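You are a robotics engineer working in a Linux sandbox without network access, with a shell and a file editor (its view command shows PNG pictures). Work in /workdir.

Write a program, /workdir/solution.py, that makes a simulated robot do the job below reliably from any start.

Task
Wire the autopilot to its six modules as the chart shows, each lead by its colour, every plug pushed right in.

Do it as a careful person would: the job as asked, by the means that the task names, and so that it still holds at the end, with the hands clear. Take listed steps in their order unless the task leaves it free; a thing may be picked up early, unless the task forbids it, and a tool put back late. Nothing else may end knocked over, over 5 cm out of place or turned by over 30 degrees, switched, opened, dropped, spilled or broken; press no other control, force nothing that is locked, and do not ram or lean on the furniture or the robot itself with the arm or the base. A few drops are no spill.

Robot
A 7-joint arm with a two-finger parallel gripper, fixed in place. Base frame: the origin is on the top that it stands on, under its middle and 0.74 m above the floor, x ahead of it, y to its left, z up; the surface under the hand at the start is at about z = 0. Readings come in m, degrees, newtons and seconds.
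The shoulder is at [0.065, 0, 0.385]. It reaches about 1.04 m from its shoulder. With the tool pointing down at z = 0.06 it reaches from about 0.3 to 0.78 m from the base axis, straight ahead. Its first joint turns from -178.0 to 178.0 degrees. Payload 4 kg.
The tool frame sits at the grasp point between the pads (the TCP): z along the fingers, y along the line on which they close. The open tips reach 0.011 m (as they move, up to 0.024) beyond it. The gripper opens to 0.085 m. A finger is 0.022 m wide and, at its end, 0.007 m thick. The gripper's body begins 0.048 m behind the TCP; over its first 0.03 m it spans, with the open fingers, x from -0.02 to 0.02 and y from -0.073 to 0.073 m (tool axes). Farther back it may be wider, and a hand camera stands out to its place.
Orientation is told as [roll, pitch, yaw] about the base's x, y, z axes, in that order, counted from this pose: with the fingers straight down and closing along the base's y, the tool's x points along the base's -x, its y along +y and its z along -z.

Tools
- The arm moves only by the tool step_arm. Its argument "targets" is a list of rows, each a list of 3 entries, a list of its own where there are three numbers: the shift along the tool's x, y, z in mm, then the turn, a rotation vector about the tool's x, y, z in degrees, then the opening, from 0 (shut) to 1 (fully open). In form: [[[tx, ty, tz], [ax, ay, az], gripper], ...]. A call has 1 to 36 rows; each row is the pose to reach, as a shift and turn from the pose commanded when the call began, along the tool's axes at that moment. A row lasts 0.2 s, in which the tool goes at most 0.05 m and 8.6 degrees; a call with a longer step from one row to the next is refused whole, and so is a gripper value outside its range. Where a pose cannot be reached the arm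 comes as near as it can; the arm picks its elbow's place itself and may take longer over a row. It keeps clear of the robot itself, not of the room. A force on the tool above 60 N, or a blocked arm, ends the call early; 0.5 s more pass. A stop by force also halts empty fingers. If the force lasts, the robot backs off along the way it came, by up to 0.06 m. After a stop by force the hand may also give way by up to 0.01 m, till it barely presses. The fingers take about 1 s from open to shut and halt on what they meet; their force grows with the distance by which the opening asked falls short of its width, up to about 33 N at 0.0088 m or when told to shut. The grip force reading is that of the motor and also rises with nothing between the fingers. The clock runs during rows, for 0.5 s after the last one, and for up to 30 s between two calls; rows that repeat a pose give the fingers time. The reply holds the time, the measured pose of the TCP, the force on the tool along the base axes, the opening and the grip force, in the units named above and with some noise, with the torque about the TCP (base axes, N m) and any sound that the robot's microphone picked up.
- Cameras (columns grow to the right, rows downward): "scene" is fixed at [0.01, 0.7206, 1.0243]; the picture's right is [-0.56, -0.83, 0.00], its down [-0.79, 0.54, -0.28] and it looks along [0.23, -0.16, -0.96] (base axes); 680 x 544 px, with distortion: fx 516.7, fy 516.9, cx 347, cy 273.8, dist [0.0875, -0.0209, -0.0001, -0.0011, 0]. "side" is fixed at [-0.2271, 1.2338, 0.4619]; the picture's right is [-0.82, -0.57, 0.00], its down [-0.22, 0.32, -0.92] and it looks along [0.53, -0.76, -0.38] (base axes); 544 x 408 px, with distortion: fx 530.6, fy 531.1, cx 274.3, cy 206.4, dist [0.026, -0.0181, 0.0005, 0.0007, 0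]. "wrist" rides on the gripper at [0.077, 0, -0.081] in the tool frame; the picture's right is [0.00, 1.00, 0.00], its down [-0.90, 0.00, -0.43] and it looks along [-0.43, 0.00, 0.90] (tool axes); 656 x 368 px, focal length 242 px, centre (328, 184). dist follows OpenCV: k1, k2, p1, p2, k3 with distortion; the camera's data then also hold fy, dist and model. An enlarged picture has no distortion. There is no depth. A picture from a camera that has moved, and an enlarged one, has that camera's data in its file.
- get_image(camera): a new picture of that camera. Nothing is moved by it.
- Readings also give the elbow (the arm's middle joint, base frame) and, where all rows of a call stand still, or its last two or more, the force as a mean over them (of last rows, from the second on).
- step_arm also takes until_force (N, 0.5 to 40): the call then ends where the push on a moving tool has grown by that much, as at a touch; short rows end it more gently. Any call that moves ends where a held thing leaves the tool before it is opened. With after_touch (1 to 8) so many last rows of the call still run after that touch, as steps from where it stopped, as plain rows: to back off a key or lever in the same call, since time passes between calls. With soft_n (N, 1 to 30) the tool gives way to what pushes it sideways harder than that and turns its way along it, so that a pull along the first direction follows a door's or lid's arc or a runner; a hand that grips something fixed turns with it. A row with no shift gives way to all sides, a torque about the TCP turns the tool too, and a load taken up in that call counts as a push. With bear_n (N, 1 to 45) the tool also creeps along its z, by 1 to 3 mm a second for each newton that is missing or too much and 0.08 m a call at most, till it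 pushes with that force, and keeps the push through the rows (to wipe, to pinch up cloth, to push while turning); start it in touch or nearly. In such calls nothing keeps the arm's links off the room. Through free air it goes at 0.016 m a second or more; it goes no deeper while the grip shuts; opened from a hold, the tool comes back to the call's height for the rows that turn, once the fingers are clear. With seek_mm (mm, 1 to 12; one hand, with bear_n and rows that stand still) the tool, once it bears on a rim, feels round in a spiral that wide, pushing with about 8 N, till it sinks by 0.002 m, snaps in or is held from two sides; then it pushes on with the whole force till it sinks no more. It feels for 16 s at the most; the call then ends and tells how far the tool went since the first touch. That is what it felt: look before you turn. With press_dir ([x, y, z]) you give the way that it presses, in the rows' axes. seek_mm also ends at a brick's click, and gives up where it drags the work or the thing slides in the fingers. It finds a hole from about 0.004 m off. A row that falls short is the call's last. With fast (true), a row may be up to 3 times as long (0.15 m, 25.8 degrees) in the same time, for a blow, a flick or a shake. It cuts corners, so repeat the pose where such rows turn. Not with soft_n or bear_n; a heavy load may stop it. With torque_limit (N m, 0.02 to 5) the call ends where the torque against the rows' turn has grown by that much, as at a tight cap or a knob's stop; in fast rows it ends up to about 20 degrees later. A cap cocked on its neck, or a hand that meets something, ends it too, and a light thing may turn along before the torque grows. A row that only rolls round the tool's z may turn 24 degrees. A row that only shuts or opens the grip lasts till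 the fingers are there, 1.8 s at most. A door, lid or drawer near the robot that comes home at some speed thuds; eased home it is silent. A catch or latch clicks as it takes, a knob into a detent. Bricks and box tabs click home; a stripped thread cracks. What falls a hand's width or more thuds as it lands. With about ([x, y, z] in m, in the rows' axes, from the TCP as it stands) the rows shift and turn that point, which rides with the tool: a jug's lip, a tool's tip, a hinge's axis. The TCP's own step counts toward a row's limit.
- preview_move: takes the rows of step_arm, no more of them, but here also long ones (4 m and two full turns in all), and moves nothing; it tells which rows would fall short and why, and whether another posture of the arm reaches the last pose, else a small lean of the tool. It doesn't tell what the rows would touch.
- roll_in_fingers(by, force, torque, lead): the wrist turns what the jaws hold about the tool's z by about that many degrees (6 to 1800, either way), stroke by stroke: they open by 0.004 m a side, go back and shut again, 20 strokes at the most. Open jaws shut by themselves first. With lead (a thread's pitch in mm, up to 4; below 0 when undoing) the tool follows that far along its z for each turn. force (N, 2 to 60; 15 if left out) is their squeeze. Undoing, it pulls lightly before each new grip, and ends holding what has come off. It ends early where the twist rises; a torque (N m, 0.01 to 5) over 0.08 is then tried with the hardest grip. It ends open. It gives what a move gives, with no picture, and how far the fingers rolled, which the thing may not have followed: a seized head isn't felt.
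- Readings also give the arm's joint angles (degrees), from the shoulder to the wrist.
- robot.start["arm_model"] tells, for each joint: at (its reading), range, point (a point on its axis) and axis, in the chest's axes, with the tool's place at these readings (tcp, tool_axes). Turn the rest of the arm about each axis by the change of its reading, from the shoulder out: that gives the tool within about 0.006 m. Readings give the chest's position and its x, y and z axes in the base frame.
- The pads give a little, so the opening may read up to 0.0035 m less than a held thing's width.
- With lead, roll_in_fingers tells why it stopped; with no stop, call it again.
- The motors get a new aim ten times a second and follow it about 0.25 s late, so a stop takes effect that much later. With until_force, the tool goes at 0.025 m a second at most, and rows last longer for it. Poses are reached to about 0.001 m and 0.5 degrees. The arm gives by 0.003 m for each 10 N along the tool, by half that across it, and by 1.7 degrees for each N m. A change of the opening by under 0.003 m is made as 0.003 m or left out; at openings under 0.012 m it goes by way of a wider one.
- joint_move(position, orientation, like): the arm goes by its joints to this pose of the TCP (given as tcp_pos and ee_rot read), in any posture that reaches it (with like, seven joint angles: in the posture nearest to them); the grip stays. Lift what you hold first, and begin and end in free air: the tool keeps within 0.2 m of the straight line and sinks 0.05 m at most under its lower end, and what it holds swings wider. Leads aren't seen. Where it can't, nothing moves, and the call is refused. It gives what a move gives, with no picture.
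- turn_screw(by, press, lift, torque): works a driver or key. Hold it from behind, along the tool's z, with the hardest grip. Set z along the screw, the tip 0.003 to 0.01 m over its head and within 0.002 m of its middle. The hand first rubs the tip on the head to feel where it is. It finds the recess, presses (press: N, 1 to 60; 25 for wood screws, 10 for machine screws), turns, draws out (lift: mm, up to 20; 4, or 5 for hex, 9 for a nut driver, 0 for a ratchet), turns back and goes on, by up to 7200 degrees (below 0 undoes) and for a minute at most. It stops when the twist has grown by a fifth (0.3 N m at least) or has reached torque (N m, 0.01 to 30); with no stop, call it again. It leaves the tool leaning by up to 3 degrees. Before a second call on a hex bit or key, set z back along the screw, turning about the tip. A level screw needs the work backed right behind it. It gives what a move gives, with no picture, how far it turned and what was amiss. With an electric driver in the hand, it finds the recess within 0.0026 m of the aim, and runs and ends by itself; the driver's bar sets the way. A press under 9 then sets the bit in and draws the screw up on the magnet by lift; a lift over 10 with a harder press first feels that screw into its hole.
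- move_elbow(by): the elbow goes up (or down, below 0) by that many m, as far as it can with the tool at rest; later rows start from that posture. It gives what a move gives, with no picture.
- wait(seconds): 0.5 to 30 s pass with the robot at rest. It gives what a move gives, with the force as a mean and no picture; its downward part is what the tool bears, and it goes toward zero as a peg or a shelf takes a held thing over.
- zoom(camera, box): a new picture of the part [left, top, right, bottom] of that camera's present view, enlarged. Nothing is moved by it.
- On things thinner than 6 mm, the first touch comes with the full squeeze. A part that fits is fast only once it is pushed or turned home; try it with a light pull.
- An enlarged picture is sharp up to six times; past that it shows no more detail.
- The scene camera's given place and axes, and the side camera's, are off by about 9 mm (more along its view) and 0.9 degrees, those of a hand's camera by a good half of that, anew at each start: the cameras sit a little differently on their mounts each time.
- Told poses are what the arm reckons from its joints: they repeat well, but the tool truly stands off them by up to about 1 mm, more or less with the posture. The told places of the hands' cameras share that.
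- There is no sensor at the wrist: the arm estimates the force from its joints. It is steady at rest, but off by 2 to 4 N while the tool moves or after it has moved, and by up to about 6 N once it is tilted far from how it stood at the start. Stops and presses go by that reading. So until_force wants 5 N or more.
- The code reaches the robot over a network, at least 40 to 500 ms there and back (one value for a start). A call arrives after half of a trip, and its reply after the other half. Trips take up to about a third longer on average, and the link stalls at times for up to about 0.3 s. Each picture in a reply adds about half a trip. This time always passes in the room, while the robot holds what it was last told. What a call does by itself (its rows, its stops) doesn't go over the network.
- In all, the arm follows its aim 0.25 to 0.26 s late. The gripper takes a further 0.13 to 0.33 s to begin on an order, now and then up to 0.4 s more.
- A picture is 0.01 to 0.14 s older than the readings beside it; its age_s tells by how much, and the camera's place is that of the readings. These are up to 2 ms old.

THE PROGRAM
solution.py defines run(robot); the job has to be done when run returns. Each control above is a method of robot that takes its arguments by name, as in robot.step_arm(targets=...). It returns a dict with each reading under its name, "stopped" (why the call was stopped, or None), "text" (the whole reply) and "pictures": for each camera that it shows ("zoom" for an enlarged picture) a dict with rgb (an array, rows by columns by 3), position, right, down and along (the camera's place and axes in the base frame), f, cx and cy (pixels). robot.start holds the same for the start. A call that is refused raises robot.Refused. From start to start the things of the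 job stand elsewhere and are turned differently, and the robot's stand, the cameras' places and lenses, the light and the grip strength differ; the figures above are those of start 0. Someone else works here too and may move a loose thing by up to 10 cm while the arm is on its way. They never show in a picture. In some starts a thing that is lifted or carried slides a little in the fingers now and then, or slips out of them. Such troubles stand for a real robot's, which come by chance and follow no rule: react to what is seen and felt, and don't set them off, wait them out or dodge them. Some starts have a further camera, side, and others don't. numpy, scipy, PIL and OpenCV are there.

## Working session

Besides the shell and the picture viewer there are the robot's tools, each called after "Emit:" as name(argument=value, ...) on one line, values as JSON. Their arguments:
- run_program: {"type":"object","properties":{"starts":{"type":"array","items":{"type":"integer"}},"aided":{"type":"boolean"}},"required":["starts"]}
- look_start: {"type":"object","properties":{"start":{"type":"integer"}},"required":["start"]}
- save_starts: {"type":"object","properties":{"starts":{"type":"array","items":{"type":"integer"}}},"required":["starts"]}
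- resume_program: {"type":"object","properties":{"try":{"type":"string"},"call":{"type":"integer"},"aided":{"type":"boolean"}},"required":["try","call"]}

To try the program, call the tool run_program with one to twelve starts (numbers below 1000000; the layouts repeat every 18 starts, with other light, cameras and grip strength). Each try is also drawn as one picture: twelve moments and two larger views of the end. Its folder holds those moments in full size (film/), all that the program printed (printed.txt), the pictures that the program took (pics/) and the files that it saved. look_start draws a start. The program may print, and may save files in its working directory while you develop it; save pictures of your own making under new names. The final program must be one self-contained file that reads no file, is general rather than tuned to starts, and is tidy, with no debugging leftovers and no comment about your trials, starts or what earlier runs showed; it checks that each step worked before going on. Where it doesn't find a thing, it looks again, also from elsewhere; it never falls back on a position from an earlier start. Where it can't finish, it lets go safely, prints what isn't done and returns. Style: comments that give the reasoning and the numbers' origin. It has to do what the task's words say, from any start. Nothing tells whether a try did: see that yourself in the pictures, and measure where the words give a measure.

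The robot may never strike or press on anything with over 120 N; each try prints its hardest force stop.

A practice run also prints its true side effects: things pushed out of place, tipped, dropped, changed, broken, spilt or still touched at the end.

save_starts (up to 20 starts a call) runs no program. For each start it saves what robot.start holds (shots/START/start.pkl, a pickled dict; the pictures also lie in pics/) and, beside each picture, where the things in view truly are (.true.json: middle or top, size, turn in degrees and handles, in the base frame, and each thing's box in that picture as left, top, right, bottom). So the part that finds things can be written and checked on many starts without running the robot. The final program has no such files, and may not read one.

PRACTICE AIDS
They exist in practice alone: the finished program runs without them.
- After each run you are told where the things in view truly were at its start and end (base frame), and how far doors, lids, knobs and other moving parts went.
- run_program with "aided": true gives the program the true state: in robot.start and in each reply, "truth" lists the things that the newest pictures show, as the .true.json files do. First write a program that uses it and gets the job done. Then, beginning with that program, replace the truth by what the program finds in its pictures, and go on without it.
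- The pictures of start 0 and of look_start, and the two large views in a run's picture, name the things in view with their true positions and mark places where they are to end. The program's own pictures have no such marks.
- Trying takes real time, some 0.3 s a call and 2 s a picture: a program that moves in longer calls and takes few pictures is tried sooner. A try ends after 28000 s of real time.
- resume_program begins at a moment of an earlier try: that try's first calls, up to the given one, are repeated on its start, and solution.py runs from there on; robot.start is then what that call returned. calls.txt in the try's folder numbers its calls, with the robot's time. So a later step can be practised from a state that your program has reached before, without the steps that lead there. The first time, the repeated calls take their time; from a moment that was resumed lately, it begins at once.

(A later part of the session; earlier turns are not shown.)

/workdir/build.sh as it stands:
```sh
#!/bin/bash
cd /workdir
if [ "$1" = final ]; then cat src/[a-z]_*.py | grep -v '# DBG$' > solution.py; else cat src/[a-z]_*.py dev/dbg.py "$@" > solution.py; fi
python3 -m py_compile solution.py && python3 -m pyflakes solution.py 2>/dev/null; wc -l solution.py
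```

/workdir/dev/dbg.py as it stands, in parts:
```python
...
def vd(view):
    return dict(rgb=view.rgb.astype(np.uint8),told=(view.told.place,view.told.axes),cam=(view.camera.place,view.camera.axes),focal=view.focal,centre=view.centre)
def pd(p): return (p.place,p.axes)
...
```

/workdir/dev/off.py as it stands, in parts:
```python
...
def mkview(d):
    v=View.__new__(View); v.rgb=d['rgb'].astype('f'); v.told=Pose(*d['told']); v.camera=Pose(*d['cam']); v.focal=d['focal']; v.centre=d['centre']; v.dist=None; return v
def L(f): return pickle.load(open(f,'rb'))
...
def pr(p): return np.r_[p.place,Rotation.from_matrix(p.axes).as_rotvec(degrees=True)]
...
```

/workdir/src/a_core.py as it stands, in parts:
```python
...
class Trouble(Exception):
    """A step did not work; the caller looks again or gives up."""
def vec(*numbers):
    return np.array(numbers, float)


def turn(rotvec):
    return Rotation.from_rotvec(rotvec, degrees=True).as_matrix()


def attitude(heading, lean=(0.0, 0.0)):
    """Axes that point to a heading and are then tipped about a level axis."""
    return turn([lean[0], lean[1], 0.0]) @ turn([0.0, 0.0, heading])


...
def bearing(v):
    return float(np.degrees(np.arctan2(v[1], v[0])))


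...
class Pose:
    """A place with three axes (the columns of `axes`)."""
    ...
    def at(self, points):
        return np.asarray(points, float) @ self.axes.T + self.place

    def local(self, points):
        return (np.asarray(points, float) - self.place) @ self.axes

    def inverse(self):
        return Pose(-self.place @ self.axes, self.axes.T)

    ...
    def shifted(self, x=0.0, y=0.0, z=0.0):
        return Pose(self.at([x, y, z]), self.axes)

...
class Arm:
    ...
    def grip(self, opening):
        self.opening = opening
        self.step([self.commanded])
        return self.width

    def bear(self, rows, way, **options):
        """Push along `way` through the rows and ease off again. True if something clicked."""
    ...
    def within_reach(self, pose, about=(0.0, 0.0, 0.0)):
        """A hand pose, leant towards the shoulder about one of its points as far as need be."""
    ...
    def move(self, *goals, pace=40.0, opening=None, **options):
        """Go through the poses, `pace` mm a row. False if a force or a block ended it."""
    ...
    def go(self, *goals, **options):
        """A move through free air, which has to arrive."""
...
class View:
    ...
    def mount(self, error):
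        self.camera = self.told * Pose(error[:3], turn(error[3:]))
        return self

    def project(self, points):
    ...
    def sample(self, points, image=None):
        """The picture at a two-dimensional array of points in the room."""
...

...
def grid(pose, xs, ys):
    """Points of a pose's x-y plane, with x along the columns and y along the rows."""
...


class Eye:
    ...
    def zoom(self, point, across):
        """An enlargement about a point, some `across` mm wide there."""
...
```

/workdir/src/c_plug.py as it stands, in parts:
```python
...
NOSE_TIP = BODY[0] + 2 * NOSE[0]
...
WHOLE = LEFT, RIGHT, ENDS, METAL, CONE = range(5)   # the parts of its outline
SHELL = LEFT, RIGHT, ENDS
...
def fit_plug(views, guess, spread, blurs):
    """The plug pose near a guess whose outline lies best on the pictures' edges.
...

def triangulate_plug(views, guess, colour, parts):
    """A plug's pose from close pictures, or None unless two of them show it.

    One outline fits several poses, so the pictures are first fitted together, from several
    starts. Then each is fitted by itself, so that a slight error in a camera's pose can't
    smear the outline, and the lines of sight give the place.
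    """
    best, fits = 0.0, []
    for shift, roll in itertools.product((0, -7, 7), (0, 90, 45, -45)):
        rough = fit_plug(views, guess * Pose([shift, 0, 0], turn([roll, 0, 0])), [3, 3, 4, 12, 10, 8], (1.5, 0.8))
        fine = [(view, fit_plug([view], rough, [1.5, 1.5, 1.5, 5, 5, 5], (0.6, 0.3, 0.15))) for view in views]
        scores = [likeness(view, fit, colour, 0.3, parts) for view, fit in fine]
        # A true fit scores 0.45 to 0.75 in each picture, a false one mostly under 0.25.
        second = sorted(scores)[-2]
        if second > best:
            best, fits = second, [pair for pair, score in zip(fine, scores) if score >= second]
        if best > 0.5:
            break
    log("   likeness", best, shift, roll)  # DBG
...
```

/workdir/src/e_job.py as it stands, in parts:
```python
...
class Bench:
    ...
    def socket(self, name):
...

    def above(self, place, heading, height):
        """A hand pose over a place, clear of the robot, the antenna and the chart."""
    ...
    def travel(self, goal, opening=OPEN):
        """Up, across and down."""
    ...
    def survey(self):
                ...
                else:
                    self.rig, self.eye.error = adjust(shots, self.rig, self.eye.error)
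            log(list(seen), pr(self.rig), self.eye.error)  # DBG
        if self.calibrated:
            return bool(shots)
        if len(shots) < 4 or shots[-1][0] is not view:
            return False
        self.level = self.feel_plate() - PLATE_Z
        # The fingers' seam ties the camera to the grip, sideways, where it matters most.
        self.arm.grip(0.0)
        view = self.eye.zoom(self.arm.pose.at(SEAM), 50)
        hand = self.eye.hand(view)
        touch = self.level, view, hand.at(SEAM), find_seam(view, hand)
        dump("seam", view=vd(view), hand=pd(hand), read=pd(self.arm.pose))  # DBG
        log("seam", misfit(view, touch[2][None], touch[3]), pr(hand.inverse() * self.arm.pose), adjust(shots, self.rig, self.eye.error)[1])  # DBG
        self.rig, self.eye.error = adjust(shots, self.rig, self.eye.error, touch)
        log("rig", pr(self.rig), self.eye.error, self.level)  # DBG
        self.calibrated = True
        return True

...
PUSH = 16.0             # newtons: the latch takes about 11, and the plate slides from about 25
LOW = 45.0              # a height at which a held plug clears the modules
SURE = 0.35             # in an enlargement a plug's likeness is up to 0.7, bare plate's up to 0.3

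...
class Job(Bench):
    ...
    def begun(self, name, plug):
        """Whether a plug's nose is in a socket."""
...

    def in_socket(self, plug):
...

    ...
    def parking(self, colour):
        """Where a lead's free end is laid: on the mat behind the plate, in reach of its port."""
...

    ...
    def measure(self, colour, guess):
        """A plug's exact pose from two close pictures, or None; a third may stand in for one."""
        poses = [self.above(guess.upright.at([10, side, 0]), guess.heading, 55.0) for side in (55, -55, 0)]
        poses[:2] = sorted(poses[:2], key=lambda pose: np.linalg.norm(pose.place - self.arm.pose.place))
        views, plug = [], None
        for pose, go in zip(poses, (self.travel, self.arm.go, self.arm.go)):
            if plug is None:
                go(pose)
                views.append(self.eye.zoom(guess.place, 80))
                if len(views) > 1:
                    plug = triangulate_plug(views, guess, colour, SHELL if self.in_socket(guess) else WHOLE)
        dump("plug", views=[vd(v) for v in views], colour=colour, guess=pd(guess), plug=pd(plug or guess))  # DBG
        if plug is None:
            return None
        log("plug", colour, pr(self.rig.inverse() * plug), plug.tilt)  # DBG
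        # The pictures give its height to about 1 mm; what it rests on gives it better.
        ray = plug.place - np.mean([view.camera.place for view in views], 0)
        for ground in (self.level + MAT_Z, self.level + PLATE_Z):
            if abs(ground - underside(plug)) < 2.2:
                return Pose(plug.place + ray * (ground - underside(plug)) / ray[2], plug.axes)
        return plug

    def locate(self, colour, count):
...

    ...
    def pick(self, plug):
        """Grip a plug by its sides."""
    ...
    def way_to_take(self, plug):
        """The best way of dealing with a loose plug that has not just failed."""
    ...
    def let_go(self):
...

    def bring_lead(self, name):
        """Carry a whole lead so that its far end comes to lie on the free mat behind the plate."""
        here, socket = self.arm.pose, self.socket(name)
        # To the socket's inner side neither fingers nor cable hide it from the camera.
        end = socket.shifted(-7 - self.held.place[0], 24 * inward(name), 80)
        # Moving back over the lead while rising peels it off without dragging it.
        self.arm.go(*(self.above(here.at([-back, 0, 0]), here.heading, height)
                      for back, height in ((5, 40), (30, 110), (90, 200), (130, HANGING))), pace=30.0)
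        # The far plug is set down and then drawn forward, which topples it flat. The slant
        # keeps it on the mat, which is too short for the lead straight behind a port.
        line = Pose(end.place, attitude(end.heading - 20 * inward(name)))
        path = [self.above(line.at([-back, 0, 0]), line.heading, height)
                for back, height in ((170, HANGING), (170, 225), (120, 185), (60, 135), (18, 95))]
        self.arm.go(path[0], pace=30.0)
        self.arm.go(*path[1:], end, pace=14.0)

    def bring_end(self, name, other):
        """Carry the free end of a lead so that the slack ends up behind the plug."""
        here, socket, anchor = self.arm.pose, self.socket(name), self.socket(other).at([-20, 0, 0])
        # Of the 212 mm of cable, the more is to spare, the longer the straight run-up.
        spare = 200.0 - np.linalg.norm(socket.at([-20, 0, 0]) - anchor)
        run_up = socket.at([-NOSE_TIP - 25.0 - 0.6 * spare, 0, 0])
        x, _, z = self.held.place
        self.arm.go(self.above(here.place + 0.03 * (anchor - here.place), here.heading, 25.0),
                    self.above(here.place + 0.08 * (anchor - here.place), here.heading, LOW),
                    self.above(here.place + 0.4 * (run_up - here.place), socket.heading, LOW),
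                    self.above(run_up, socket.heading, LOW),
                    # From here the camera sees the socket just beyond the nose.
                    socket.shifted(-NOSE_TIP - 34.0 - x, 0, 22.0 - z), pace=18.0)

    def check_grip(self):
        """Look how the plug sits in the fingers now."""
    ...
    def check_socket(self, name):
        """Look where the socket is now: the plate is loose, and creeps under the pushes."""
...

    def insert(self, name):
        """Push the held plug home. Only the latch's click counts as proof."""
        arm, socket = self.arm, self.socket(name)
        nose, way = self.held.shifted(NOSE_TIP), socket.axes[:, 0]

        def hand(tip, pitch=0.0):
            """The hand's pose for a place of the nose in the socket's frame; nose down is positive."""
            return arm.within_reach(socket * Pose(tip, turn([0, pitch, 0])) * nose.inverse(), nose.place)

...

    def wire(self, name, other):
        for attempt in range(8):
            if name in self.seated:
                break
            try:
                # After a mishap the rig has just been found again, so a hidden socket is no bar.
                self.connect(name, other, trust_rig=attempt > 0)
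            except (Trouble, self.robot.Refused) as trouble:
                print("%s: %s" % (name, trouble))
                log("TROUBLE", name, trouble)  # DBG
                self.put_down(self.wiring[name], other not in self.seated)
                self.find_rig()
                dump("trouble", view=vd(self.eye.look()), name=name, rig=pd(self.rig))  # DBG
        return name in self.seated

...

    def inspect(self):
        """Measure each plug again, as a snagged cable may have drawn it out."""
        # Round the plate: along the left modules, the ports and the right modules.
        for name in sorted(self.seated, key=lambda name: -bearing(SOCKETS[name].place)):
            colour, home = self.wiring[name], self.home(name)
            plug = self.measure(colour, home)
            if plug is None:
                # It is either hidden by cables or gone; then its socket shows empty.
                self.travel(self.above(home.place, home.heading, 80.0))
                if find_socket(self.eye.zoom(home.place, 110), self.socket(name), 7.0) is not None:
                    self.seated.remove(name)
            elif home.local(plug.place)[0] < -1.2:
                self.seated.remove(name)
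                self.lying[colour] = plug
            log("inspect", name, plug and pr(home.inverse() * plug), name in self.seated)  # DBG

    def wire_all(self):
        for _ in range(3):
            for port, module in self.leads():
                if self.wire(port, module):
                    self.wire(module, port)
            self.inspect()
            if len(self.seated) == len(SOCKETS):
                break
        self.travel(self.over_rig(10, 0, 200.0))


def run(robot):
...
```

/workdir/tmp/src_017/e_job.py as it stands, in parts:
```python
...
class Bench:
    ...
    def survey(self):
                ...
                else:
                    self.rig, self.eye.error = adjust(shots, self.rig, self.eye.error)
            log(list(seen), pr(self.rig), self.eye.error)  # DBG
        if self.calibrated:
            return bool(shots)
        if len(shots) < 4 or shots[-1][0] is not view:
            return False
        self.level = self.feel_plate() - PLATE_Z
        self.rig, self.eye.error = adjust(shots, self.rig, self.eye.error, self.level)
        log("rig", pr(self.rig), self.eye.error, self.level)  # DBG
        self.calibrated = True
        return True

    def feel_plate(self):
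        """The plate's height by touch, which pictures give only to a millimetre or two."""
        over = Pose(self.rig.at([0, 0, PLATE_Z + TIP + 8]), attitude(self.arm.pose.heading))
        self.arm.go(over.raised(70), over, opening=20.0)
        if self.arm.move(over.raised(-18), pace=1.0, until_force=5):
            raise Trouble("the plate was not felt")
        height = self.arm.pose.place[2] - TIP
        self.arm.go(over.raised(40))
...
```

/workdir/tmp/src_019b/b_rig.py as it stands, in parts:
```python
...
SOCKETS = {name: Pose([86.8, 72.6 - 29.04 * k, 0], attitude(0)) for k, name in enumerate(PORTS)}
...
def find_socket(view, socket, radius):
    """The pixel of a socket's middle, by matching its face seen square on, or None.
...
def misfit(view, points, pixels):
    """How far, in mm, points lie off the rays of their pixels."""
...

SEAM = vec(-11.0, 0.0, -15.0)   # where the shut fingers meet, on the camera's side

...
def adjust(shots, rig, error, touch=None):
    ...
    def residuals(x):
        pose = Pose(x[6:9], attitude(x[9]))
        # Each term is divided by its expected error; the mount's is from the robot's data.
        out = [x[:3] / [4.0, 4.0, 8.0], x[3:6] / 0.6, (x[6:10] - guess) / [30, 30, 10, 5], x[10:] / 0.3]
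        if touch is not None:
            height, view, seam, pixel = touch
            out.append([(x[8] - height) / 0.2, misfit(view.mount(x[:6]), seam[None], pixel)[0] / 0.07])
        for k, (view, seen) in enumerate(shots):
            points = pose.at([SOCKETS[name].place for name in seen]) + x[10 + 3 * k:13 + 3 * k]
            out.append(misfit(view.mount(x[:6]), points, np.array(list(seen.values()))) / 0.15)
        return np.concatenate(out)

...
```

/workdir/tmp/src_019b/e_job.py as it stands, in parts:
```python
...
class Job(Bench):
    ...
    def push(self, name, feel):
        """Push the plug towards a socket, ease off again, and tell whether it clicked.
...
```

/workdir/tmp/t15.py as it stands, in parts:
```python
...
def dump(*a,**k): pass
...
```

View /workdir/tmp/m.png

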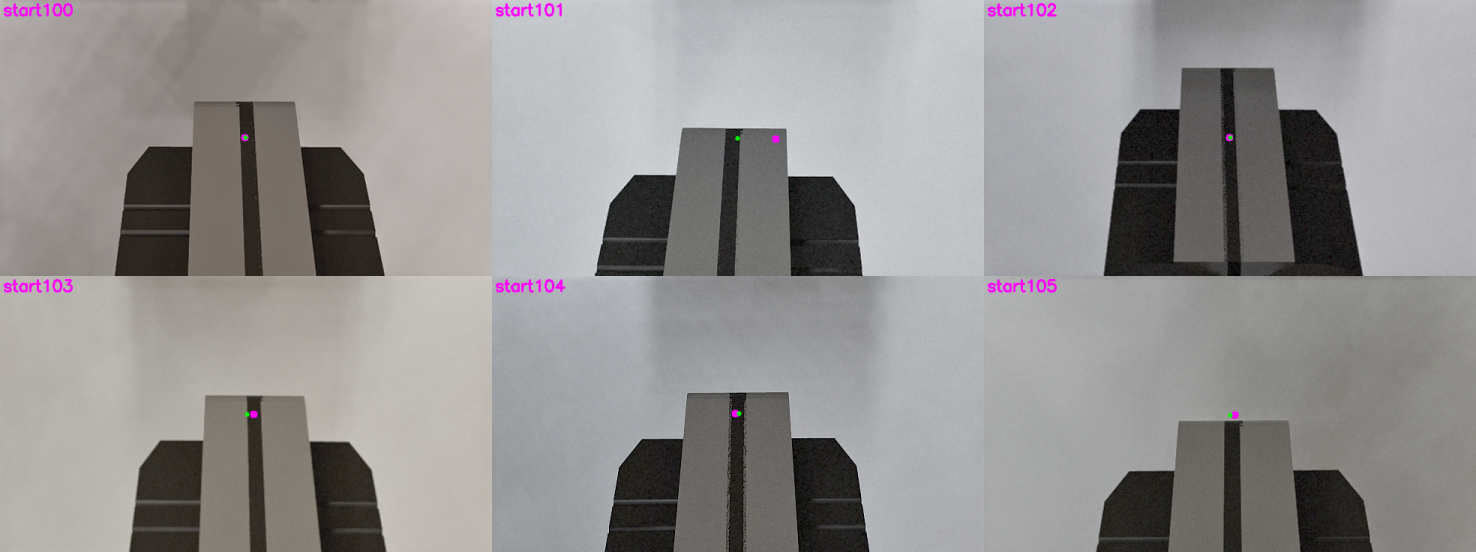

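```bash
cd /workdir && python3 - <<'EOF'
def sub(f,a,b,n=1):
    s=open(f).read(); assert s.count(a)==n,(f,a,s.count(a)); open(f,'w').write(s.replace(a,b))
def between(f,a,b,new):
    s=open(f).read(); i=s.index(a); j=s.index(b,i); open(f,'w').write(s[:i]+new+s[j:])
f='src/b_rig.py'
between(f,'SEAM = vec(','        for k, (view, seen) in enumerate(shots):','''SEAM = vec(-11.0, 0.0, -12.0)   # where the shut fingers meet, on the camera's side


def find_seam(view, hand):
    """The pixel of SEAM, or None: the black pads make a stripe 2.2 mm wide between grey fingers."""
    face = hand * Pose(SEAM, np.eye(3)[:, [1, 2, 0]])
    across = view.sample(grid(face, np.arange(-52, 53) * 0.1, np.arange(-3, 4))).mean((0, 2))
    pattern = (np.abs(np.arange(-22, 23)) > 11).astype(np.float32)
    match = cv2.matchTemplate(across[None], pattern[None], cv2.TM_CCOEFF_NORMED)[0]
    return view.project(face.at([0.1 * (match.argmax() - 30), 0, 0])) if match.max() > 0.8 else None


def adjust(shots, rig, error, height=None, seam=None):
    """Fit the rig's pose and the camera's mount to sockets seen from several poses.

    Each picture may be shifted a little, as the arm truly stands off its told pose.
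    `height` is the sockets' as felt; `seam` is a picture, the seam's place and its pixel.
    """
    def residuals(x):
        pose = Pose(x[6:9], attitude(x[9]))
        # Each term is divided by its expected error; the mount's is from the robot's data.
        out = [x[:3] / [4.0, 4.0, 8.0], x[3:6] / 0.6, (x[6:10] - guess) / [30, 30, 10, 5], x[10:] / 0.3]
        if height is not None:
            out.append([(x[8] - height) / 0.2])
        if seam is not None:
            out.append(misfit(seam[0].mount(x[:6]), seam[1][None], seam[2])[:1] / 0.07)
''')
f='src/e_job.py'
between(f,'''        # The fingers' seam ties''','''        log("rig", pr''','''        self.rig, self.eye.error = adjust(shots, self.rig, self.eye.error, self.level)
        # The fingers' seam ties the camera to the grip, sideways, where it matters most.
        self.arm.grip(0.0)
        view = self.eye.zoom(self.arm.pose.at(SEAM), 50)
        hand = self.eye.hand(view)
        pixel = find_seam(view, hand)
        dump("seam", view=vd(view), hand=pd(hand), read=pd(self.arm.pose))  # DBG
        log("seam", pixel is not None and misfit(view, hand.at(SEAM)[None], pixel), self.eye.error)  # DBG
        if pixel is not None:
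            self.rig, self.eye.error = adjust(shots, self.rig, self.eye.error, self.level,
                                              (view, hand.at(SEAM), pixel))
''')
sub(f,'''        x, _, z = self.held.place
        self.arm.go(self.above(here.place + 0.03''','''        self.arm.go(self.above(here.place + 0.03''')
sub(f,'''                    self.above(run_up, socket.heading, LOW),
                    # From here the camera sees the socket just beyond the nose.
                    socket.shifted(-NOSE_TIP - 34.0 - x, 0, 22.0 - z), pace=18.0)
''','''                    self.above(run_up, socket.heading, LOW),
                    self.aimed(name, IN_SIGHT), pace=18.0)
''')
sub(f,'''SURE = 0.35 ''','''IN_SIGHT = [-34, 0, 22]  # with the nose here, the camera sees its socket just beyond it
SURE = 0.35 ''')
sub(f,'''    def bring_lead(self, name):''','''    def nose(self, name):
        """Where the held plug's tip is in a socket's frame; at home x is 7 mm."""
        return self.socket(name).local((self.arm.pose * self.held).at([NOSE_TIP, 0, 0]))

    def aimed(self, name, nose, pitch=0.0):
        """The hand's pose that puts the tip there, in line with the socket or pitched down."""
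        tip = self.held.shifted(NOSE_TIP)
        return self.arm.within_reach(self.socket(name) * Pose(nose, turn([0, pitch, 0])) * tip.inverse(), tip.place)

    def bring_lead(self, name):''')
between(f,'''    def insert(self, name):''','''    def wire(self''','''    def push(self, name, pitch):
        """Push the held plug home. Only the latch's click counts as proof."""
        arm, way = self.arm, self.socket(name).axes[:, 0]
        def report(*a): log("push", name, *a, pr(self.socket(name).inverse() * arm.pose * self.held.shifted(NOSE_TIP)), arm.force @ self.socket(name).axes, arm.width)  # DBG
        arm.go(self.aimed(name, [-9, 0, min(0.7 * self.nose(name)[2], 28.0)]),
               self.aimed(name, [-5, 0, 5], pitch), pace=12.0)
        arm.go(self.aimed(name, [-3, 0, 0], pitch), pace=4.0)
        clicked = arm.bear([arm.commanded] * 3, way, bear_n=PUSH, seek_mm=5)
        report("seek", pitch, clicked)  # DBG
        # A plug that has wedged part way in comes free when it is rocked.
        for pitch in (-2.5, -5.5, 1.5, -8.5):
            if clicked or self.nose(name)[0] < 2.0 or arm.width < 12.0:
                break
            rows = arm.rows([self.aimed(name, self.nose(name), pitch)], 5.0)
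            clicked = arm.bear(rows + rows[-1:] * 10, way, bear_n=PUSH)
            report("rock", pitch, clicked)  # DBG
        return clicked

    def draw_back(self, name):
        """Take the held plug out of a socket; even the latch lets go at about 8 N."""
        _, y, z = nose = self.nose(name)
        self.arm.move(self.aimed(name, nose, -1.0), self.aimed(name, [-14, y, z]), pace=2.0, until_force=20)
        if self.nose(name)[0] > 0.0:
            raise Trouble("the plug is stuck in " + name)
        self.arm.go(self.aimed(name, IN_SIGHT), pace=18.0)

    def insert(self, name, trust_rig):
        # In feeling for the hole the hand gives way and tips nose down by some 4 degrees,
        # which would wedge the plug, so it starts that much up.
        for pitch in (-4.5, -7.0, -2.0):
            self.check_grip()
            if not self.check_socket(name) and not trust_rig:
                raise Trouble("the socket is not to be seen")
            if self.push(name, pitch):
                return
            self.draw_back(name)
        raise Trouble("the plug does not click into " + name)

    def connect(self, name, other, trust_rig):
        """Put a plug into one socket; `other` is the one for the lead's other end."""
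        colour, alone = self.wiring[name], other not in self.seated
        plug = self.locate(colour, 2 if alone else 1)
        if self.begun(other, plug):
            name = other
        if self.begun(name, plug):
            self.pick(plug)
            self.draw_back(name)
        else:
            take = self.way_to_take(plug)
            take(plug)
            if take == self.tip_over:
                self.lying[colour] = plug.upright
            elif alone:
                self.bring_lead(name)
            if take != self.pick:
                raise Trouble("the plug lies awkwardly, so it is laid afresh first")
            if not alone:
                self.bring_end(name, other)
        self.insert(name, trust_rig)
        self.seated.add(name)
        self.let_go()
        if alone:
            self.lying[colour] = self.parking(colour)

''')
between(f,'''    def inspect(self):''','''    def wire_all(self''','''    def inspect(self):
        """Measure each plug again, as a snagged cable may have drawn it out."""
        plugs = {}
        # Round the plate: along the left modules, the ports and the right modules.
        for name in sorted(self.seated, key=lambda name: -bearing(SOCKETS[name].place)):
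            home = self.home(name)
            plug = self.measure(self.wiring[name], home)
            log("inspect", name, plug and pr(home.inverse() * plug))  # DBG
            if plug is not None:
                plugs[name] = plug
                continue
            # It is either hidden by cables or gone; then its socket shows empty.
            self.travel(self.above(home.place, home.heading, 80.0))
            if find_socket(self.eye.zoom(home.place, 110), self.socket(name), 7.0) is not None:
                self.seated.remove(name)
        if plugs:
            # What they have in common is the plate's creep.
            creep = np.median([plug.place - self.home(name).place for name, plug in plugs.items()], 0)
            self.rig = Pose(self.rig.place + creep * [1, 1, 0], self.rig.axes)
        for name, plug in plugs.items():
            # The measurements scatter by 0.5 mm.
            if self.home(name).local(plug.place)[0] < -1.3:
                self.seated.remove(name)
                self.lying[self.wiring[name]] = plug
        log("depths", [self.home(name).local(plug.place)[0] for name, plug in plugs.items()], len(self.seated))  # DBG

''')
sub(f,'''triangulate_plug(views, guess, colour, SHELL if self.in_socket(guess) else WHOLE)''','''triangulate_plug(views, guess, colour, self.in_socket(guess))''')
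f='src/c_plug.py'
sub(f,'def triangulate_plug(views, guess, colour, parts):','def triangulate_plug(views, guess, colour, plugged):')
sub(f,'''    best, fits = 0.0, []
    for shift, roll in itertools.product((0, -7, 7), (0, 90, 45, -45)):
        rough = fit_plug(views, guess * Pose([shift, 0, 0], turn([roll, 0, 0])), [3, 3, 4, 12, 10, 8], (1.5, 0.8))
''','''    # A socket hides a plug's nose, and holds it level to within 4 degrees.
    parts, shifts, rolls, spread = ((SHELL, (0, -3, 3), (0,), [2.5, 2.5, 0.7, 2, 3, 3]) if plugged else
                                    (WHOLE, (0, -7, 7), (0, 90, 45, -45), [3, 3, 4, 12, 10, 8]))
    best, fits = 0.0, []
    for shift, roll in itertools.product(shifts, rolls):
        rough = fit_plug(views, guess * Pose([shift, 0, 0], turn([roll, 0, 0])), spread, (1.5, 0.8))
''')
EOF
cat > tmp/t17.py <<'EOF'
exec(open('dev/off.py').read())
np.set_printoptions(precision=1)
LK=[0]
def log(*a): LK[0]=a[1]
for f in sorted(glob.glob('runs/0[12][89]_*/d*_seam.pkl')):
    d=L(f); v=mkview(d['view']); hand=Pose(*d['hand']); p=find_seam(v,hand); print(f[9:17],p is not None and misfit(v,hand.at(SEAM)[None],p)[0].round(2),end='; ')
print()
for run in sorted(glob.glob('runs/028_*')):
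    T=[float(l[:6]) for l in open(run+'/log.txt') if ' inspect ' in l][:12]; out=[]
    for f in sorted(glob.glob(run+'/d*_plug.pkl')):
        d=L(f)
        if not any(abs(d['t']-t)<0.06 for t in T): continue
        g=Pose(*d['guess']); p=triangulate_plug([mkview(v) for v in d['views']],g,d['colour'],True)
        out.append('%s%s(%.2f)'%(d['colour'][0],'None' if p is None else '%.1f'%g.local(p.place)[0],LK[0]))
    print(run[9:],*out)
EOF
python3 tmp/t17.py
```

```text
start18/ False; start19/ False; start20/ False; start23/ False; start26/ 0.3; start27/ False; start28/ False; start100 False; start101 False; start102 False; start103 False; start104 False; start105 False; 
start100 g0.7(0.70) r0.9(0.74) w3.0(0.51) r0.5(0.72) y0.4(0.65) b-0.1(0.67) g0.2(0.66) w1.2(0.54) p1.4(0.51) y0.6(0.70) p0.5(0.69) b0.4(0.72)
start101 gNone(0.14) r4.6(0.76) w5.3(0.65) r5.3(0.77) y4.8(0.66) b3.4(0.71) g5.9(0.71) w7.2(0.51) p5.9(0.70) y0.3(0.45) p0.5(0.68) b1.3(0.73)
start102 g-0.0(0.63) r-0.2(0.72) w-0.1(0.62) r1.1(0.50) y0.8(0.48) b0.4(0.65) g0.8(0.48) w1.4(0.53) p1.2(0.47) y0.3(0.70) p0.8(0.66) b0.5(0.69)
start103 g0.3(0.65) r0.8(0.71) w0.7(0.65) r0.1(0.73) y0.4(0.72) b0.3(0.73) g0.6(0.71) w1.7(0.52) p0.8(0.69) y0.7(0.75) p0.9(0.71) b1.2(0.70)
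start104 g0.2(0.69) r0.5(0.76) w0.2(0.62) r-0.3(0.72) y0.3(0.45) b-0.4(0.72) g0.3(0.50) w1.2(0.53) p0.9(0.48) y0.3(0.72) p0.6(0.69) b0.6(0.75)
start105 g0.0(0.69) r0.0(0.73) w0.6(0.62) r0.4(0.73) y1.0(0.52) b-0.1(0.68) g0.4(0.70) w1.5(0.49) p0.6(0.70) y0.3(0.73) p0.4(0.70) b0.5(0.75)
```

```bash
cd /workdir && cat > tmp/t18.py <<'EOF'
exec(open('dev/off.py').read())
for f in sorted(glob.glob('runs/0[12][89]_*/d*_seam.pkl')):
    d=L(f); v=mkview(d['view']); hand=Pose(*d['hand'])
    face = hand * Pose(SEAM+[0,0,6], np.eye(3)[:, [1, 2, 0]])
    across = v.sample(grid(face, np.arange(-52, 53) * 0.1, np.arange(-3, 4))).mean((0, 2))
    out=[]
    for w in (5,7,9,11):
        pattern = (np.abs(np.arange(-22, 23)) > w).astype(np.float32)
        m = cv2.matchTemplate(across[None], pattern[None], cv2.TM_CCOEFF_NORMED)[0]; out.append((w,round(float(m.max()),2),int(m.argmax()-30)))
    print(f[9:17],out, across[32:73:3].astype(int))
EOF
python3 tmp/t18.py
```

```text
start18/ [(5, 0.82, 3), (7, 0.99, 4), (9, 0.87, 5), (11, 0.73, 7)] [56 57 57 56 56 59  8  8  8  9  8 56 56 56]
start19/ [(5, 0.83, 1), (7, 0.97, 2), (9, 0.89, 2), (11, 0.75, 0)] [65 65 65 66 65 25 11 11 11 10 31 66 67 67]
start20/ [(5, 0.92, -2), (7, 0.94, -1), (9, 0.82, -2), (11, 0.69, -4)] [57 58 58 57 16  8  8  8 24 47 58 58 57 57]
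start23/ [(5, 0.8, 4), (7, 0.99, 5), (9, 0.87, 4), (11, 0.73, 2)] [60 60 61 59 60 59 10 10 10 10 10 47 60 60]
start26/ [(5, 0.8, -2), (7, 0.94, -2), (9, 0.95, -2), (11, 0.81, -3)] [73 73 74 50 15 12 13 13 15 56 75 75 75 75]
start27/ [(5, 0.78, 2), (7, 0.97, 0), (9, 0.86, -2), (11, 0.72, -3)] [56 55 56 55 19  8  7  8  7  4 58 56 57 56]
start28/ [(5, 0.84, 4), (7, 0.95, 4), (9, 0.93, 4), (11, 0.78, 2)] [60 60 60 60 60 43 11  9  9  9 15 47 60 61]
start100 [(5, 0.8, 0), (7, 0.99, 2), (9, 0.87, 3), (11, 0.73, 5)] [64 64 64 64 64 10 11 11 10 11 42 63 63 63]
start101 [(5, 0.79, -4), (7, 0.97, -6), (9, 0.86, -4), (11, 0.72, -9)] [62 63 68 13 11 11 13 10 62 64 64 64 64 64]
start102 [(5, 0.88, -1), (7, 0.97, -2), (9, 0.89, -1), (11, 0.74, 0)] [49 49 50 49 22  7  7  7  6 44 50 49 49 48]
start103 [(5, 0.82, 9), (7, 0.98, 8), (9, 0.86, 8), (11, 0.72, 10)] [78 77 78 77 77 77 79 15 14 13 13 13 69 77]
start104 [(5, 0.86, -3), (7, 0.94, -3), (9, 0.91, -2), (11, 0.76, -4)] [57 57 57 32  5  7  8  8 20 49 58 56 57 57]
start105 [(5, 0.79, 0), (7, 0.98, 2), (9, 0.86, 1), (11, 0.72, -1)] [56 57 57 58 57  6  8  9  9  8 55 59 58 58]
```

```bash
cd /workdir && sed -i 's/a stripe 2.2 mm wide/a stripe 1.5 mm wide/; s/np.arange(-22, 23)) > 11)/np.arange(-22, 23)) > 7)/' src/b_rig.py && ./build.sh && cat > dev/sum.py <<'EOF'
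import re,glob,sys
for f in sorted(glob.glob('runs/%s/log.txt'%sys.argv[1])):
    L=open(f).read().split('\n'); print('==',f[5:-8],'seam',*[l[12:24] for l in L if ' seam ' in l],'pushes',sum(' push ' in l for l in L),'min held',min([l.split()[-1] for l in L if ' held ' in l] or [0]))
    for l in L:
        if ' depths ' in l or 'TROUBLE' in l or (' push ' in l and 'False' in l) or l.endswith('None') or 'shifts' in l and '{}' in l: print('  ',l[:130])
        m=re.search(r'held w .*?\[([^\]]*)\] -> \[([^\]]*)\]',l)
        if m:
            a,b=([float(x) for x in g.split()] for g in m.groups())
            if abs(a[0]-b[0])>2.5 or abs(a[3]-b[3])>5 or abs(a[4]-b[4])>5: print('  ',l[:130])
EOF
```

```text
1380 solution.py
```

Emit:
run_program(starts=[106,107,108,109,111,112])

```text
start 106: the program ran to its end; ended at 722 s after 349 calls; force stops 0; side effects: none; picture: runs/029_start106/film.png
truly, at the start (base frame, m): red signal lead middle [0.3, 0.82, 0.011]; red plug middle [0.419, 0.82, 0.014], turned 90.0 degrees; red plug middle [0.18, 0.82, 0.014], turned 90.0 degrees; yellow signal lead middle [0.3, 0.285, 0.011]; yellow plug middle [0.419, 0.285, 0.014], turned 90.0 degrees; yellow plug middle [0.18, 0.285, 0.014], turned 90.0 degrees; blue signal lead middle [0.3, 0.715, 0.011]; blue plug middle [0.419, 0.715, 0.014], turned 90.0 degrees; blue plug middle [0.18, 0.715, 0.014], turned 90.0 degrees; green signal lead middle [0.3, 0.18, 0.011]; green plug middle [0.419, 0.18, 0.014], turned 90.0 degrees; green plug middle [0.18, 0.18, 0.014], turned 90.0 degrees; white signal lead middle [0.3, 0.233, 0.011]; white plug middle [0.419, 0.233, 0.014], turned 90.0 degrees; white plug middle [0.18, 0.233, 0.014], turned 90.0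 degrees; purple signal lead middle [0.3, 0.767, 0.011]
truly, at the end (base frame, m): red signal lead middle [0.3, 0.551, 0.027]; red plug middle [0.382, 0.573, 0.031], turned 90.0 degrees; red plug middle [0.291, 0.611, 0.031], turned -3.0 degrees; yellow signal lead middle [0.321, 0.485, 0.024]; yellow plug middle [0.382, 0.543, 0.031], turned 91.0 degrees; yellow plug middle [0.347, 0.389, 0.031], turned -179.0 degrees; blue signal lead middle [0.279, 0.481, 0.023]; blue plug middle [0.238, 0.388, 0.031], turned 1.0 degrees; blue plug middle [0.382, 0.514, 0.031], turned -89.0 degrees; green signal lead middle [0.282, 0.515, 0.025]; green plug middle [0.383, 0.486, 0.031], turned 91.0 degrees; green plug middle [0.236, 0.611, 0.031], turned 0.0 degrees; white signal lead middle [0.325, 0.511, 0.026]; white plug middle [0.383, 0.457, 0.031], turned 89.0 degrees; white plug middle [0.346, 0.611, 0.031], turned 0.0 degrees; purple signal lead middle [0.302, 0.452, 0.027]
TELEM: the plug lies awkwardly, so it is laid afresh first
All twelve plugs are home.

start 107: the program ran to its end; ended at 702 s after 362 calls; force stops 0; side effects: none; picture: runs/029_start107/film.png
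truly, at the start (base frame, m): red signal lead middle [0.3, 0.82, 0.011]; red plug middle [0.42, 0.82, 0.014], turned 90.0 degrees; red plug middle [0.18, 0.82, 0.014], turned 90.0 degrees; yellow signal lead middle [0.3, 0.285, 0.011]; yellow plug middle [0.42, 0.285, 0.014], turned 90.0 degrees; yellow plug middle [0.18, 0.285, 0.014], turned 90.0 degrees; blue signal lead middle [0.3, 0.714, 0.011]; blue plug middle [0.42, 0.715, 0.014], turned 90.0 degrees; blue plug middle [0.18, 0.715, 0.014], turned 90.0 degrees; green signal lead middle [0.3, 0.179, 0.011]; green plug middle [0.42, 0.18, 0.014], turned 90.0 degrees; green plug middle [0.18, 0.18, 0.014], turned 90.0 degrees; white signal lead middle [0.3, 0.232, 0.011]; white plug middle [0.42, 0.233, 0.014], turned 90.0 degrees; white plug middle [0.18, 0.233, 0.014], turned 90.0 degrees; purple signal lead middle [0.3, 0.767, 0.011]
truly, at the end (base frame, m): red signal lead middle [0.301, 0.55, 0.027]; red plug middle [0.292, 0.611, 0.031], turned 178.0 degrees; red plug middle [0.382, 0.572, 0.031], turned -90.0 degrees; yellow signal lead middle [0.321, 0.485, 0.025]; yellow plug middle [0.382, 0.543, 0.031], turned 90.0 degrees; yellow plug middle [0.346, 0.388, 0.031], turned 180.0 degrees; blue signal lead middle [0.279, 0.481, 0.023]; blue plug middle [0.237, 0.388, 0.031], turned 0.0 degrees; blue plug middle [0.382, 0.514, 0.031], turned -90.0 degrees; green signal lead middle [0.282, 0.515, 0.025]; green plug middle [0.382, 0.485, 0.031], turned 90.0 degrees; green plug middle [0.237, 0.611, 0.031], turned -1.0 degrees; white signal lead middle [0.324, 0.511, 0.026]; white plug middle [0.382, 0.457, 0.031], turned 88.0 degrees; white plug middle [0.347, 0.611, 0.031], turned 0.0 degrees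; purple signal lead middle [0.302, 0.453, 0.028]
TELEM: the fingers did not close on the cable
TELEM: the fingers did not close on the cable
All twelve plugs are home.

start 108: the program ran to its end; ended at 1563 s after 804 calls; force stops 0; side effects: none; picture: runs/029_start108/film.png
truly, at the start (base frame, m): red signal lead middle [0.271, 0.829, 0.011]; red plug middle [0.391, 0.833, 0.014], turned 92.0 degrees; red plug middle [0.152, 0.825, 0.014], turned 92.0 degrees; yellow signal lead middle [0.291, 0.294, 0.011]; yellow plug middle [0.41, 0.299, 0.014], turned 92.0 degrees; yellow plug middle [0.171, 0.29, 0.014], turned 92.0 degrees; blue signal lead middle [0.275, 0.723, 0.011]; blue plug middle [0.395, 0.728, 0.014], turned 92.0 degrees; blue plug middle [0.156, 0.72, 0.014], turned 92.0 degrees; green signal lead middle [0.294, 0.189, 0.011]; green plug middle [0.414, 0.194, 0.014], turned 92.0 degrees; green plug middle [0.175, 0.185, 0.014], turned 92.0 degrees; white signal lead middle [0.292, 0.242, 0.011]; white plug middle [0.412, 0.247, 0.014], turned 92.0 degrees; white plug middle [0.173, 0.238, 0.014], turned 92.0 degrees; purple signal lead middle [0.273, 0.776, 0.011]
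truly, at the end (base frame, m): red signal lead middle [0.272, 0.844, 0.011]; red plug middle [0.39, 0.849, 0.014], turned 96.0 degrees; red plug middle [0.153, 0.852, 0.014], turned 85.0 degrees; yellow signal lead middle [0.304, 0.495, 0.024]; yellow plug middle [0.363, 0.556, 0.031], turned 92.0 degrees; yellow plug middle [0.333, 0.399, 0.031], turned -177.0 degrees; blue signal lead middle [0.263, 0.49, 0.023]; blue plug middle [0.224, 0.395, 0.031], turned 2.0 degrees; blue plug middle [0.364, 0.527, 0.031], turned -88.0 degrees; green signal lead middle [0.264, 0.524, 0.024]; green plug middle [0.365, 0.498, 0.031], turned 93.0 degrees; green plug middle [0.215, 0.618, 0.031], turned 2.0 degrees; white signal lead middle [0.307, 0.52, 0.027]; white plug middle [0.366, 0.469, 0.031], turned 92.0 degrees; white plug middle [0.325, 0.622, 0.031], turned 2.0 degrees; purple signal lead middle [0.285, 0.461, 0.028]
TELEM: the fingers did not close on the cable
TELEM: the fingers did not close on the cable
TELEM: the fingers did not close on the plug's sides
TELEM: the fingers did not close on the plug's sides
TELEM: the fingers did not close on the cable
TELEM: the fingers did not close on the cable
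TELEM: the fingers did not close on the plug's sides
TELEM: the fingers did not close on the plug's sides
TELEM: the fingers did not close on the cable
TELEM: the fingers did not close on the cable
TELEM: the fingers did not close on the plug's sides
TELEM: the fingers did not close on the plug's sides
TELEM: the fingers did not close on the cable
TELEM: the fingers did not close on the cable
TELEM: the fingers did not close on the plug's sides
TELEM: the fingers did not close on the plug's sides
TELEM: the fingers did not close on the cable
TELEM: the fingers did not close on the cable
TELEM: the fingers did not close on the plug's sides
TELEM: the fingers did not close on the plug's sides
TELEM: the fingers did not close on the cable
TELEM: the fingers did not close on the cable
TELEM: the fingers did not close on the plug's sides
TELEM: the fingers did not close on the cable
Not plugged in: TELEM, MODEM

start 109: the program ran to its end; ended at 614 s after 328 calls; force stops 0; side effects: none; picture: runs/029_start109/film.png
truly, at the start (base frame, m): red signal lead middle [0.747, 0.33, 0.011]; red plug middle [0.832, 0.245, 0.014], turned 45.0 degrees; red plug middle [0.663, 0.414, 0.014], turned 45.0 degrees; yellow signal lead middle [0.369, -0.048, 0.011]; yellow plug middle [0.454, -0.133, 0.014], turned 45.0 degrees; yellow plug middle [0.285, 0.036, 0.014], turned 45.0 degrees; blue signal lead middle [0.673, 0.255, 0.011]; blue plug middle [0.758, 0.171, 0.014], turned 45.0 degrees; blue plug middle [0.589, 0.34, 0.014], turned 45.0 degrees; green signal lead middle [0.295, -0.123, 0.011]; green plug middle [0.38, -0.207, 0.014], turned 45.0 degrees; green plug middle [0.211, -0.038, 0.014], turned 45.0 degrees; white signal lead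 middle [0.332, -0.086, 0.011]; white plug middle [0.417, -0.17, 0.014], turned 45.0 degrees; white plug middle [0.248, -0.001, 0.014], turned 45.0 degrees; purple signal lead middle [0.71, 0.292, 0.011]
truly, at the end (base frame, m): red signal lead middle [0.557, 0.138, 0.028]; red plug middle [0.593, 0.188, 0.031], turned 135.0 degrees; red plug middle [0.63, 0.097, 0.031], turned -135.0 degrees; yellow signal lead middle [0.524, 0.078, 0.025]; yellow plug middle [0.609, 0.076, 0.031], turned 47.0 degrees; yellow plug middle [0.475, -0.008, 0.031], turned 135.0 degrees; blue signal lead middle [0.492, 0.105, 0.023]; blue plug middle [0.397, 0.069, 0.031], turned -45.0 degrees; blue plug middle [0.589, 0.056, 0.031], turned -134.0 degrees; green signal lead middle [0.518, 0.127, 0.025]; green plug middle [0.568, 0.036, 0.031], turned 45.0 degrees; green plug middle [0.554, 0.227, 0.031], turned -45.0 degrees; white signal lead middle [0.546, 0.094, 0.026]; white plug middle [0.548, 0.015, 0.031], turned 44.0 degrees; white plug middle [0.632, 0.149, 0.031], turned -45.0 degrees; purple signal lead middle [0.488, 0.069, 0.026]
All twelve plugs are home.

start 111: the program ran to its end; ended at 711 s after 323 calls; force stops 0; side effects: none; picture: runs/029_start111/film.png
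truly, at the start (base frame, m): red signal lead middle [0.289, 0.762, 0.011]; red plug middle [0.408, 0.764, 0.014], turned 91.0 degrees; red plug middle [0.169, 0.761, 0.014], turned 91.0 degrees; yellow signal lead middle [0.297, 0.228, 0.011]; yellow plug middle [0.416, 0.229, 0.014], turned 91.0 degrees; yellow plug middle [0.177, 0.226, 0.014], turned 91.0 degrees; blue signal lead middle [0.29, 0.657, 0.011]; blue plug middle [0.41, 0.659, 0.014], turned 91.0 degrees; blue plug middle [0.171, 0.656, 0.014], turned 91.0 degrees; green signal lead middle [0.298, 0.122, 0.011]; green plug middle [0.418, 0.124, 0.014], turned 91.0 degrees; green plug middle [0.179, 0.121, 0.014], turned 91.0 degrees; white signal lead middle [0.297, 0.175, 0.011]; white plug middle [0.417, 0.177, 0.014], turned 91.0 degrees; white plug middle [0.178, 0.174, 0.014], turned 91.0 degrees; purple signal lead middle [0.29, 0.71, 0.011]
truly, at the end (base frame, m): red signal lead middle [0.293, 0.492, 0.027]; red plug middle [0.283, 0.554, 0.031], turned 180.0 degrees; red plug middle [0.374, 0.516, 0.031], turned -88.0 degrees; yellow signal lead middle [0.314, 0.427, 0.025]; yellow plug middle [0.374, 0.487, 0.031], turned 91.0 degrees; yellow plug middle [0.341, 0.332, 0.031], turned -179.0 degrees; blue signal lead middle [0.272, 0.423, 0.023]; blue plug middle [0.231, 0.33, 0.031], turned 1.0 degrees; blue plug middle [0.374, 0.458, 0.031], turned -87.0 degrees; green signal lead middle [0.274, 0.458, 0.025]; green plug middle [0.375, 0.429, 0.031], turned 90.0 degrees; green plug middle [0.228, 0.553, 0.031], turned 1.0 degrees; white signal lead middle [0.317, 0.454, 0.026]; white plug middle [0.376, 0.4, 0.031], turned 91.0 degrees; white plug middle [0.338, 0.555, 0.031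], turned 1.0 degrees; purple signal lead middle [0.295, 0.395, 0.027]
All twelve plugs are home.

start 112: the program ran to its end; ended at 659 s after 341 calls; force stops 0; side effects: none; picture: runs/029_start112/film.png
truly, at the start (base frame, m): red signal lead middle [0.3, 0.72, 0.011]; red plug middle [0.419, 0.72, 0.014], turned 90.0 degrees; red plug middle [0.18, 0.72, 0.014], turned 90.0 degrees; yellow signal lead middle [0.3, 0.185, 0.011]; yellow plug middle [0.419, 0.185, 0.014], turned 90.0 degrees; yellow plug middle [0.18, 0.185, 0.014], turned 90.0 degrees; blue signal lead middle [0.3, 0.615, 0.011]; blue plug middle [0.419, 0.615, 0.014], turned 90.0 degrees; blue plug middle [0.18, 0.615, 0.014], turned 90.0 degrees; green signal lead middle [0.3, 0.08, 0.011]; green plug middle [0.419, 0.08, 0.014], turned 90.0 degrees; green plug middle [0.18, 0.08, 0.014], turned 90.0 degrees; white signal lead middle [0.3, 0.133, 0.011]; white plug middle [0.419, 0.133, 0.014], turned 90.0 degrees; white plug middle [0.18, 0.133, 0.014], turned 90.0 degrees; purple signal lead middle [0.3, 0.667, 0.011]
truly, at the end (base frame, m): red signal lead middle [0.301, 0.451, 0.027]; red plug middle [0.291, 0.512, 0.031], turned 179.0 degrees; red plug middle [0.382, 0.473, 0.031], turned -90.0 degrees; yellow signal lead middle [0.321, 0.384, 0.024]; yellow plug middle [0.382, 0.444, 0.031], turned 92.0 degrees; yellow plug middle [0.347, 0.289, 0.031], turned -180.0 degrees; blue signal lead middle [0.279, 0.381, 0.023]; blue plug middle [0.237, 0.289, 0.031], turned 1.0 degrees; blue plug middle [0.382, 0.415, 0.031], turned -89.0 degrees; green signal lead middle [0.282, 0.416, 0.025]; green plug middle [0.382, 0.386, 0.031], turned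 90.0 degrees; green plug middle [0.237, 0.512, 0.031], turned 0.0 degrees; white signal lead middle [0.325, 0.412, 0.026]; white plug middle [0.382, 0.357, 0.031], turned 88.0 degrees; white plug middle [0.347, 0.512, 0.031], turned 0.0 degrees; purple signal lead middle [0.301, 0.353, 0.026]
All twelve plugs are home.
```

```bash
cd /workdir; python3 dev/sum.py '029_*'
```

```text
== 029_start106 seam [-0.1 -0. ]  pushes 14 min held 0.39
    163.4 push I2C seek -4.50 False [ 3.4 -0.4 -0.2 -0.6 -3.6  1.7] [-7.5  2.1  2.6] 13.90
    445.1 TROUBLE TELEM the plug lies awkwardly, so it is laid afresh first
    581.9 held w 14.50 [  4.7   0.  -21.8   9.4  -1.8   0. ] -> [  5.4  -0.  -21.7   3.4  -1.8  -0.1] 0.53
    594.0 push MOTOR seek -4.50 False [ 2.3  0.1  1.2 -1.9 -3.   0.7] [-6.7 -0.5  3.1] 13.90
    717.3 depths [0.02, 0.07, 0.28, -0.01, -0.34, -0.17, 0.46, 1.55, 0.94, 0.43, 0.65, 0.97] 12
== 029_start107 seam [0.2 0. ] [- pushes 12 min held 0.48
    407.1 TROUBLE TELEM the fingers did not close on the cable
    434.9 TROUBLE TELEM the fingers did not close on the cable
    563.8 held w 14.40 [  5.1   0.  -22.1   9.8  -1.6   0. ] -> [  5.1   0.  -22.1   3.8  -1.6  -0.1] 0.53
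    696.7 depths [0.61, 0.49, 2.70, -0.45, 0.38, -0.14, 0.04, 1.14, 0.12, 1.00, 0.60, 0.83] 12
== 029_start108 seam [0.3 0. ] [- pushes 12 min held 0.38
     95.6 push CAM seek -4.50 False [ 3.1  0.6  1.7 -2.3 -3.2  0.1] [-4.5  1.  -4.5] 14.00
    443.6 TROUBLE TELEM the fingers did not close on the cable
    476.0 TROUBLE TELEM the fingers did not close on the cable
    508.0 TROUBLE TELEM the fingers did not close on the plug's sides
    540.5 TROUBLE TELEM the fingers did not close on the plug's sides
    571.4 TROUBLE TELEM the fingers did not close on the cable
    603.5 TROUBLE TELEM the fingers did not close on the cable
    635.7 TROUBLE TELEM the fingers did not close on the plug's sides
    666.5 TROUBLE TELEM the fingers did not close on the plug's sides
    725.0 push MOTOR seek -4.50 False [ 0.2  0.5  3.2 -0.6 -0.5 -0.1] [-6.6  0.1  2.1] 14.00
    728.7 held w 14.00 [  4.4   0.  -20.9  11.5   0.    0. ] -> [  2.4  -0.  -20.9   5.5   3.    0.3] 0.58
    728.7    shifts MOTOR {}
    859.1 depths [0.50, 0.20, 0.78, -0.14, -0.08, 0.98, 0.18, 1.27, 1.22, 0.87] 10
    886.7 TROUBLE TELEM the fingers did not close on the cable
    917.7 TROUBLE TELEM the fingers did not close on the cable
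    949.7 TROUBLE TELEM the fingers did not close on the plug's sides
    982.4 TROUBLE TELEM the fingers did not close on the plug's sides
   1013.0 TROUBLE TELEM the fingers did not close on the cable
   1045.4 TROUBLE TELEM the fingers did not close on the cable
   1077.0 TROUBLE TELEM the fingers did not close on the plug's sides
   1110.5 TROUBLE TELEM the fingers did not close on the plug's sides
   1195.7 depths [1.00, 0.53, 1.09, 0.19, 0.02, 0.98, 0.47, 0.89, 1.04, 0.54] 10
   1223.1 TROUBLE TELEM the fingers did not close on the cable
   1258.2 TROUBLE TELEM the fingers did not close on the cable
   1292.1 TROUBLE TELEM the fingers did not close on the plug's sides
   1326.6 TROUBLE TELEM the fingers did not close on the plug's sides
   1359.3 TROUBLE TELEM the fingers did not close on the cable
   1393.4 TROUBLE TELEM the fingers did not close on the cable
   1424.5 TROUBLE TELEM the fingers did not close on the plug's sides
   1462.6 TROUBLE TELEM the fingers did not close on the cable
   1557.2 depths [0.81, 0.28, 0.77, -0.07, 0.12, 0.90, 0.18, 1.01, 0.94, 0.73] 10
== 029_start109 seam [0. 0.] [ 1. pushes 14 min held 0.38
    112.6 push CAMERA seek -4.50 False [ 4.  -0.1  0.6 -2.3 -3.5  0.7] [-6.1 -5.6 -3.1] 14.00
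    530.8 push ESC seek -4.50 False [ 3.4 -0.3 -0.4 -1.  -2.6  0.1] [-8.7 -0.8  1.6] 14.00
    608.6 depths [3.58, 0.29, 0.21, -0.24, -0.19, 0.04, -0.22, 0.66, 0.63, 0.36, -0.20, 0.22] 12
== 029_start111 seam [-0.2  0. ]  pushes 12 min held 0.41
    458.5 held w 14.40 [  5.2   0.  -21.5   8.5  -1.3   0. ] -> [  4.7   0.  -21.5   1.    1.7   0.1] 0.54
    704.5 depths [0.06, -0.04, 0.04, -0.28, 0.25, -0.32, -0.10, 0.81, 0.02, 0.23, 0.62, 0.32] 12
== 029_start112 seam [-0.5 -0. ]  pushes 17 min held 0.41
     88.1 push CAM seek -4.50 False [ 4.9  0.3 -0.8  0.4 -1.6  1. ] [-8.8  0.1  0.2] 14.10
    474.5 push MODEM seek -4.50 False [ 4.1  0.4  0.1 -1.8 -3.5 -0.5] [-1.7 -1.7 -5.4] 14.10
    533.7 push MOTOR seek -4.50 False [ 3.4 -0.1 -0.1  0.2 -0.4  0.4] [-8.6  1.   0.2] 14.10
    537.3 push MOTOR rock -2.50 False [ 3.7  0.   0.   0.  -2.3  0.1] [-4.1  3.   1.3] 14.10
    541.0 push MOTOR rock -5.50 False [ 3.6 -0.   0.  -0.1 -5.3  0.1] [-5.3  0.2  0.7] 14.10
    654.2 depths [0.83, 0.75, 0.91, 0.16, -0.29, -0.09, 0.42, 1.53, 0.81, 0.35, 0.11, 0.07] 12
```

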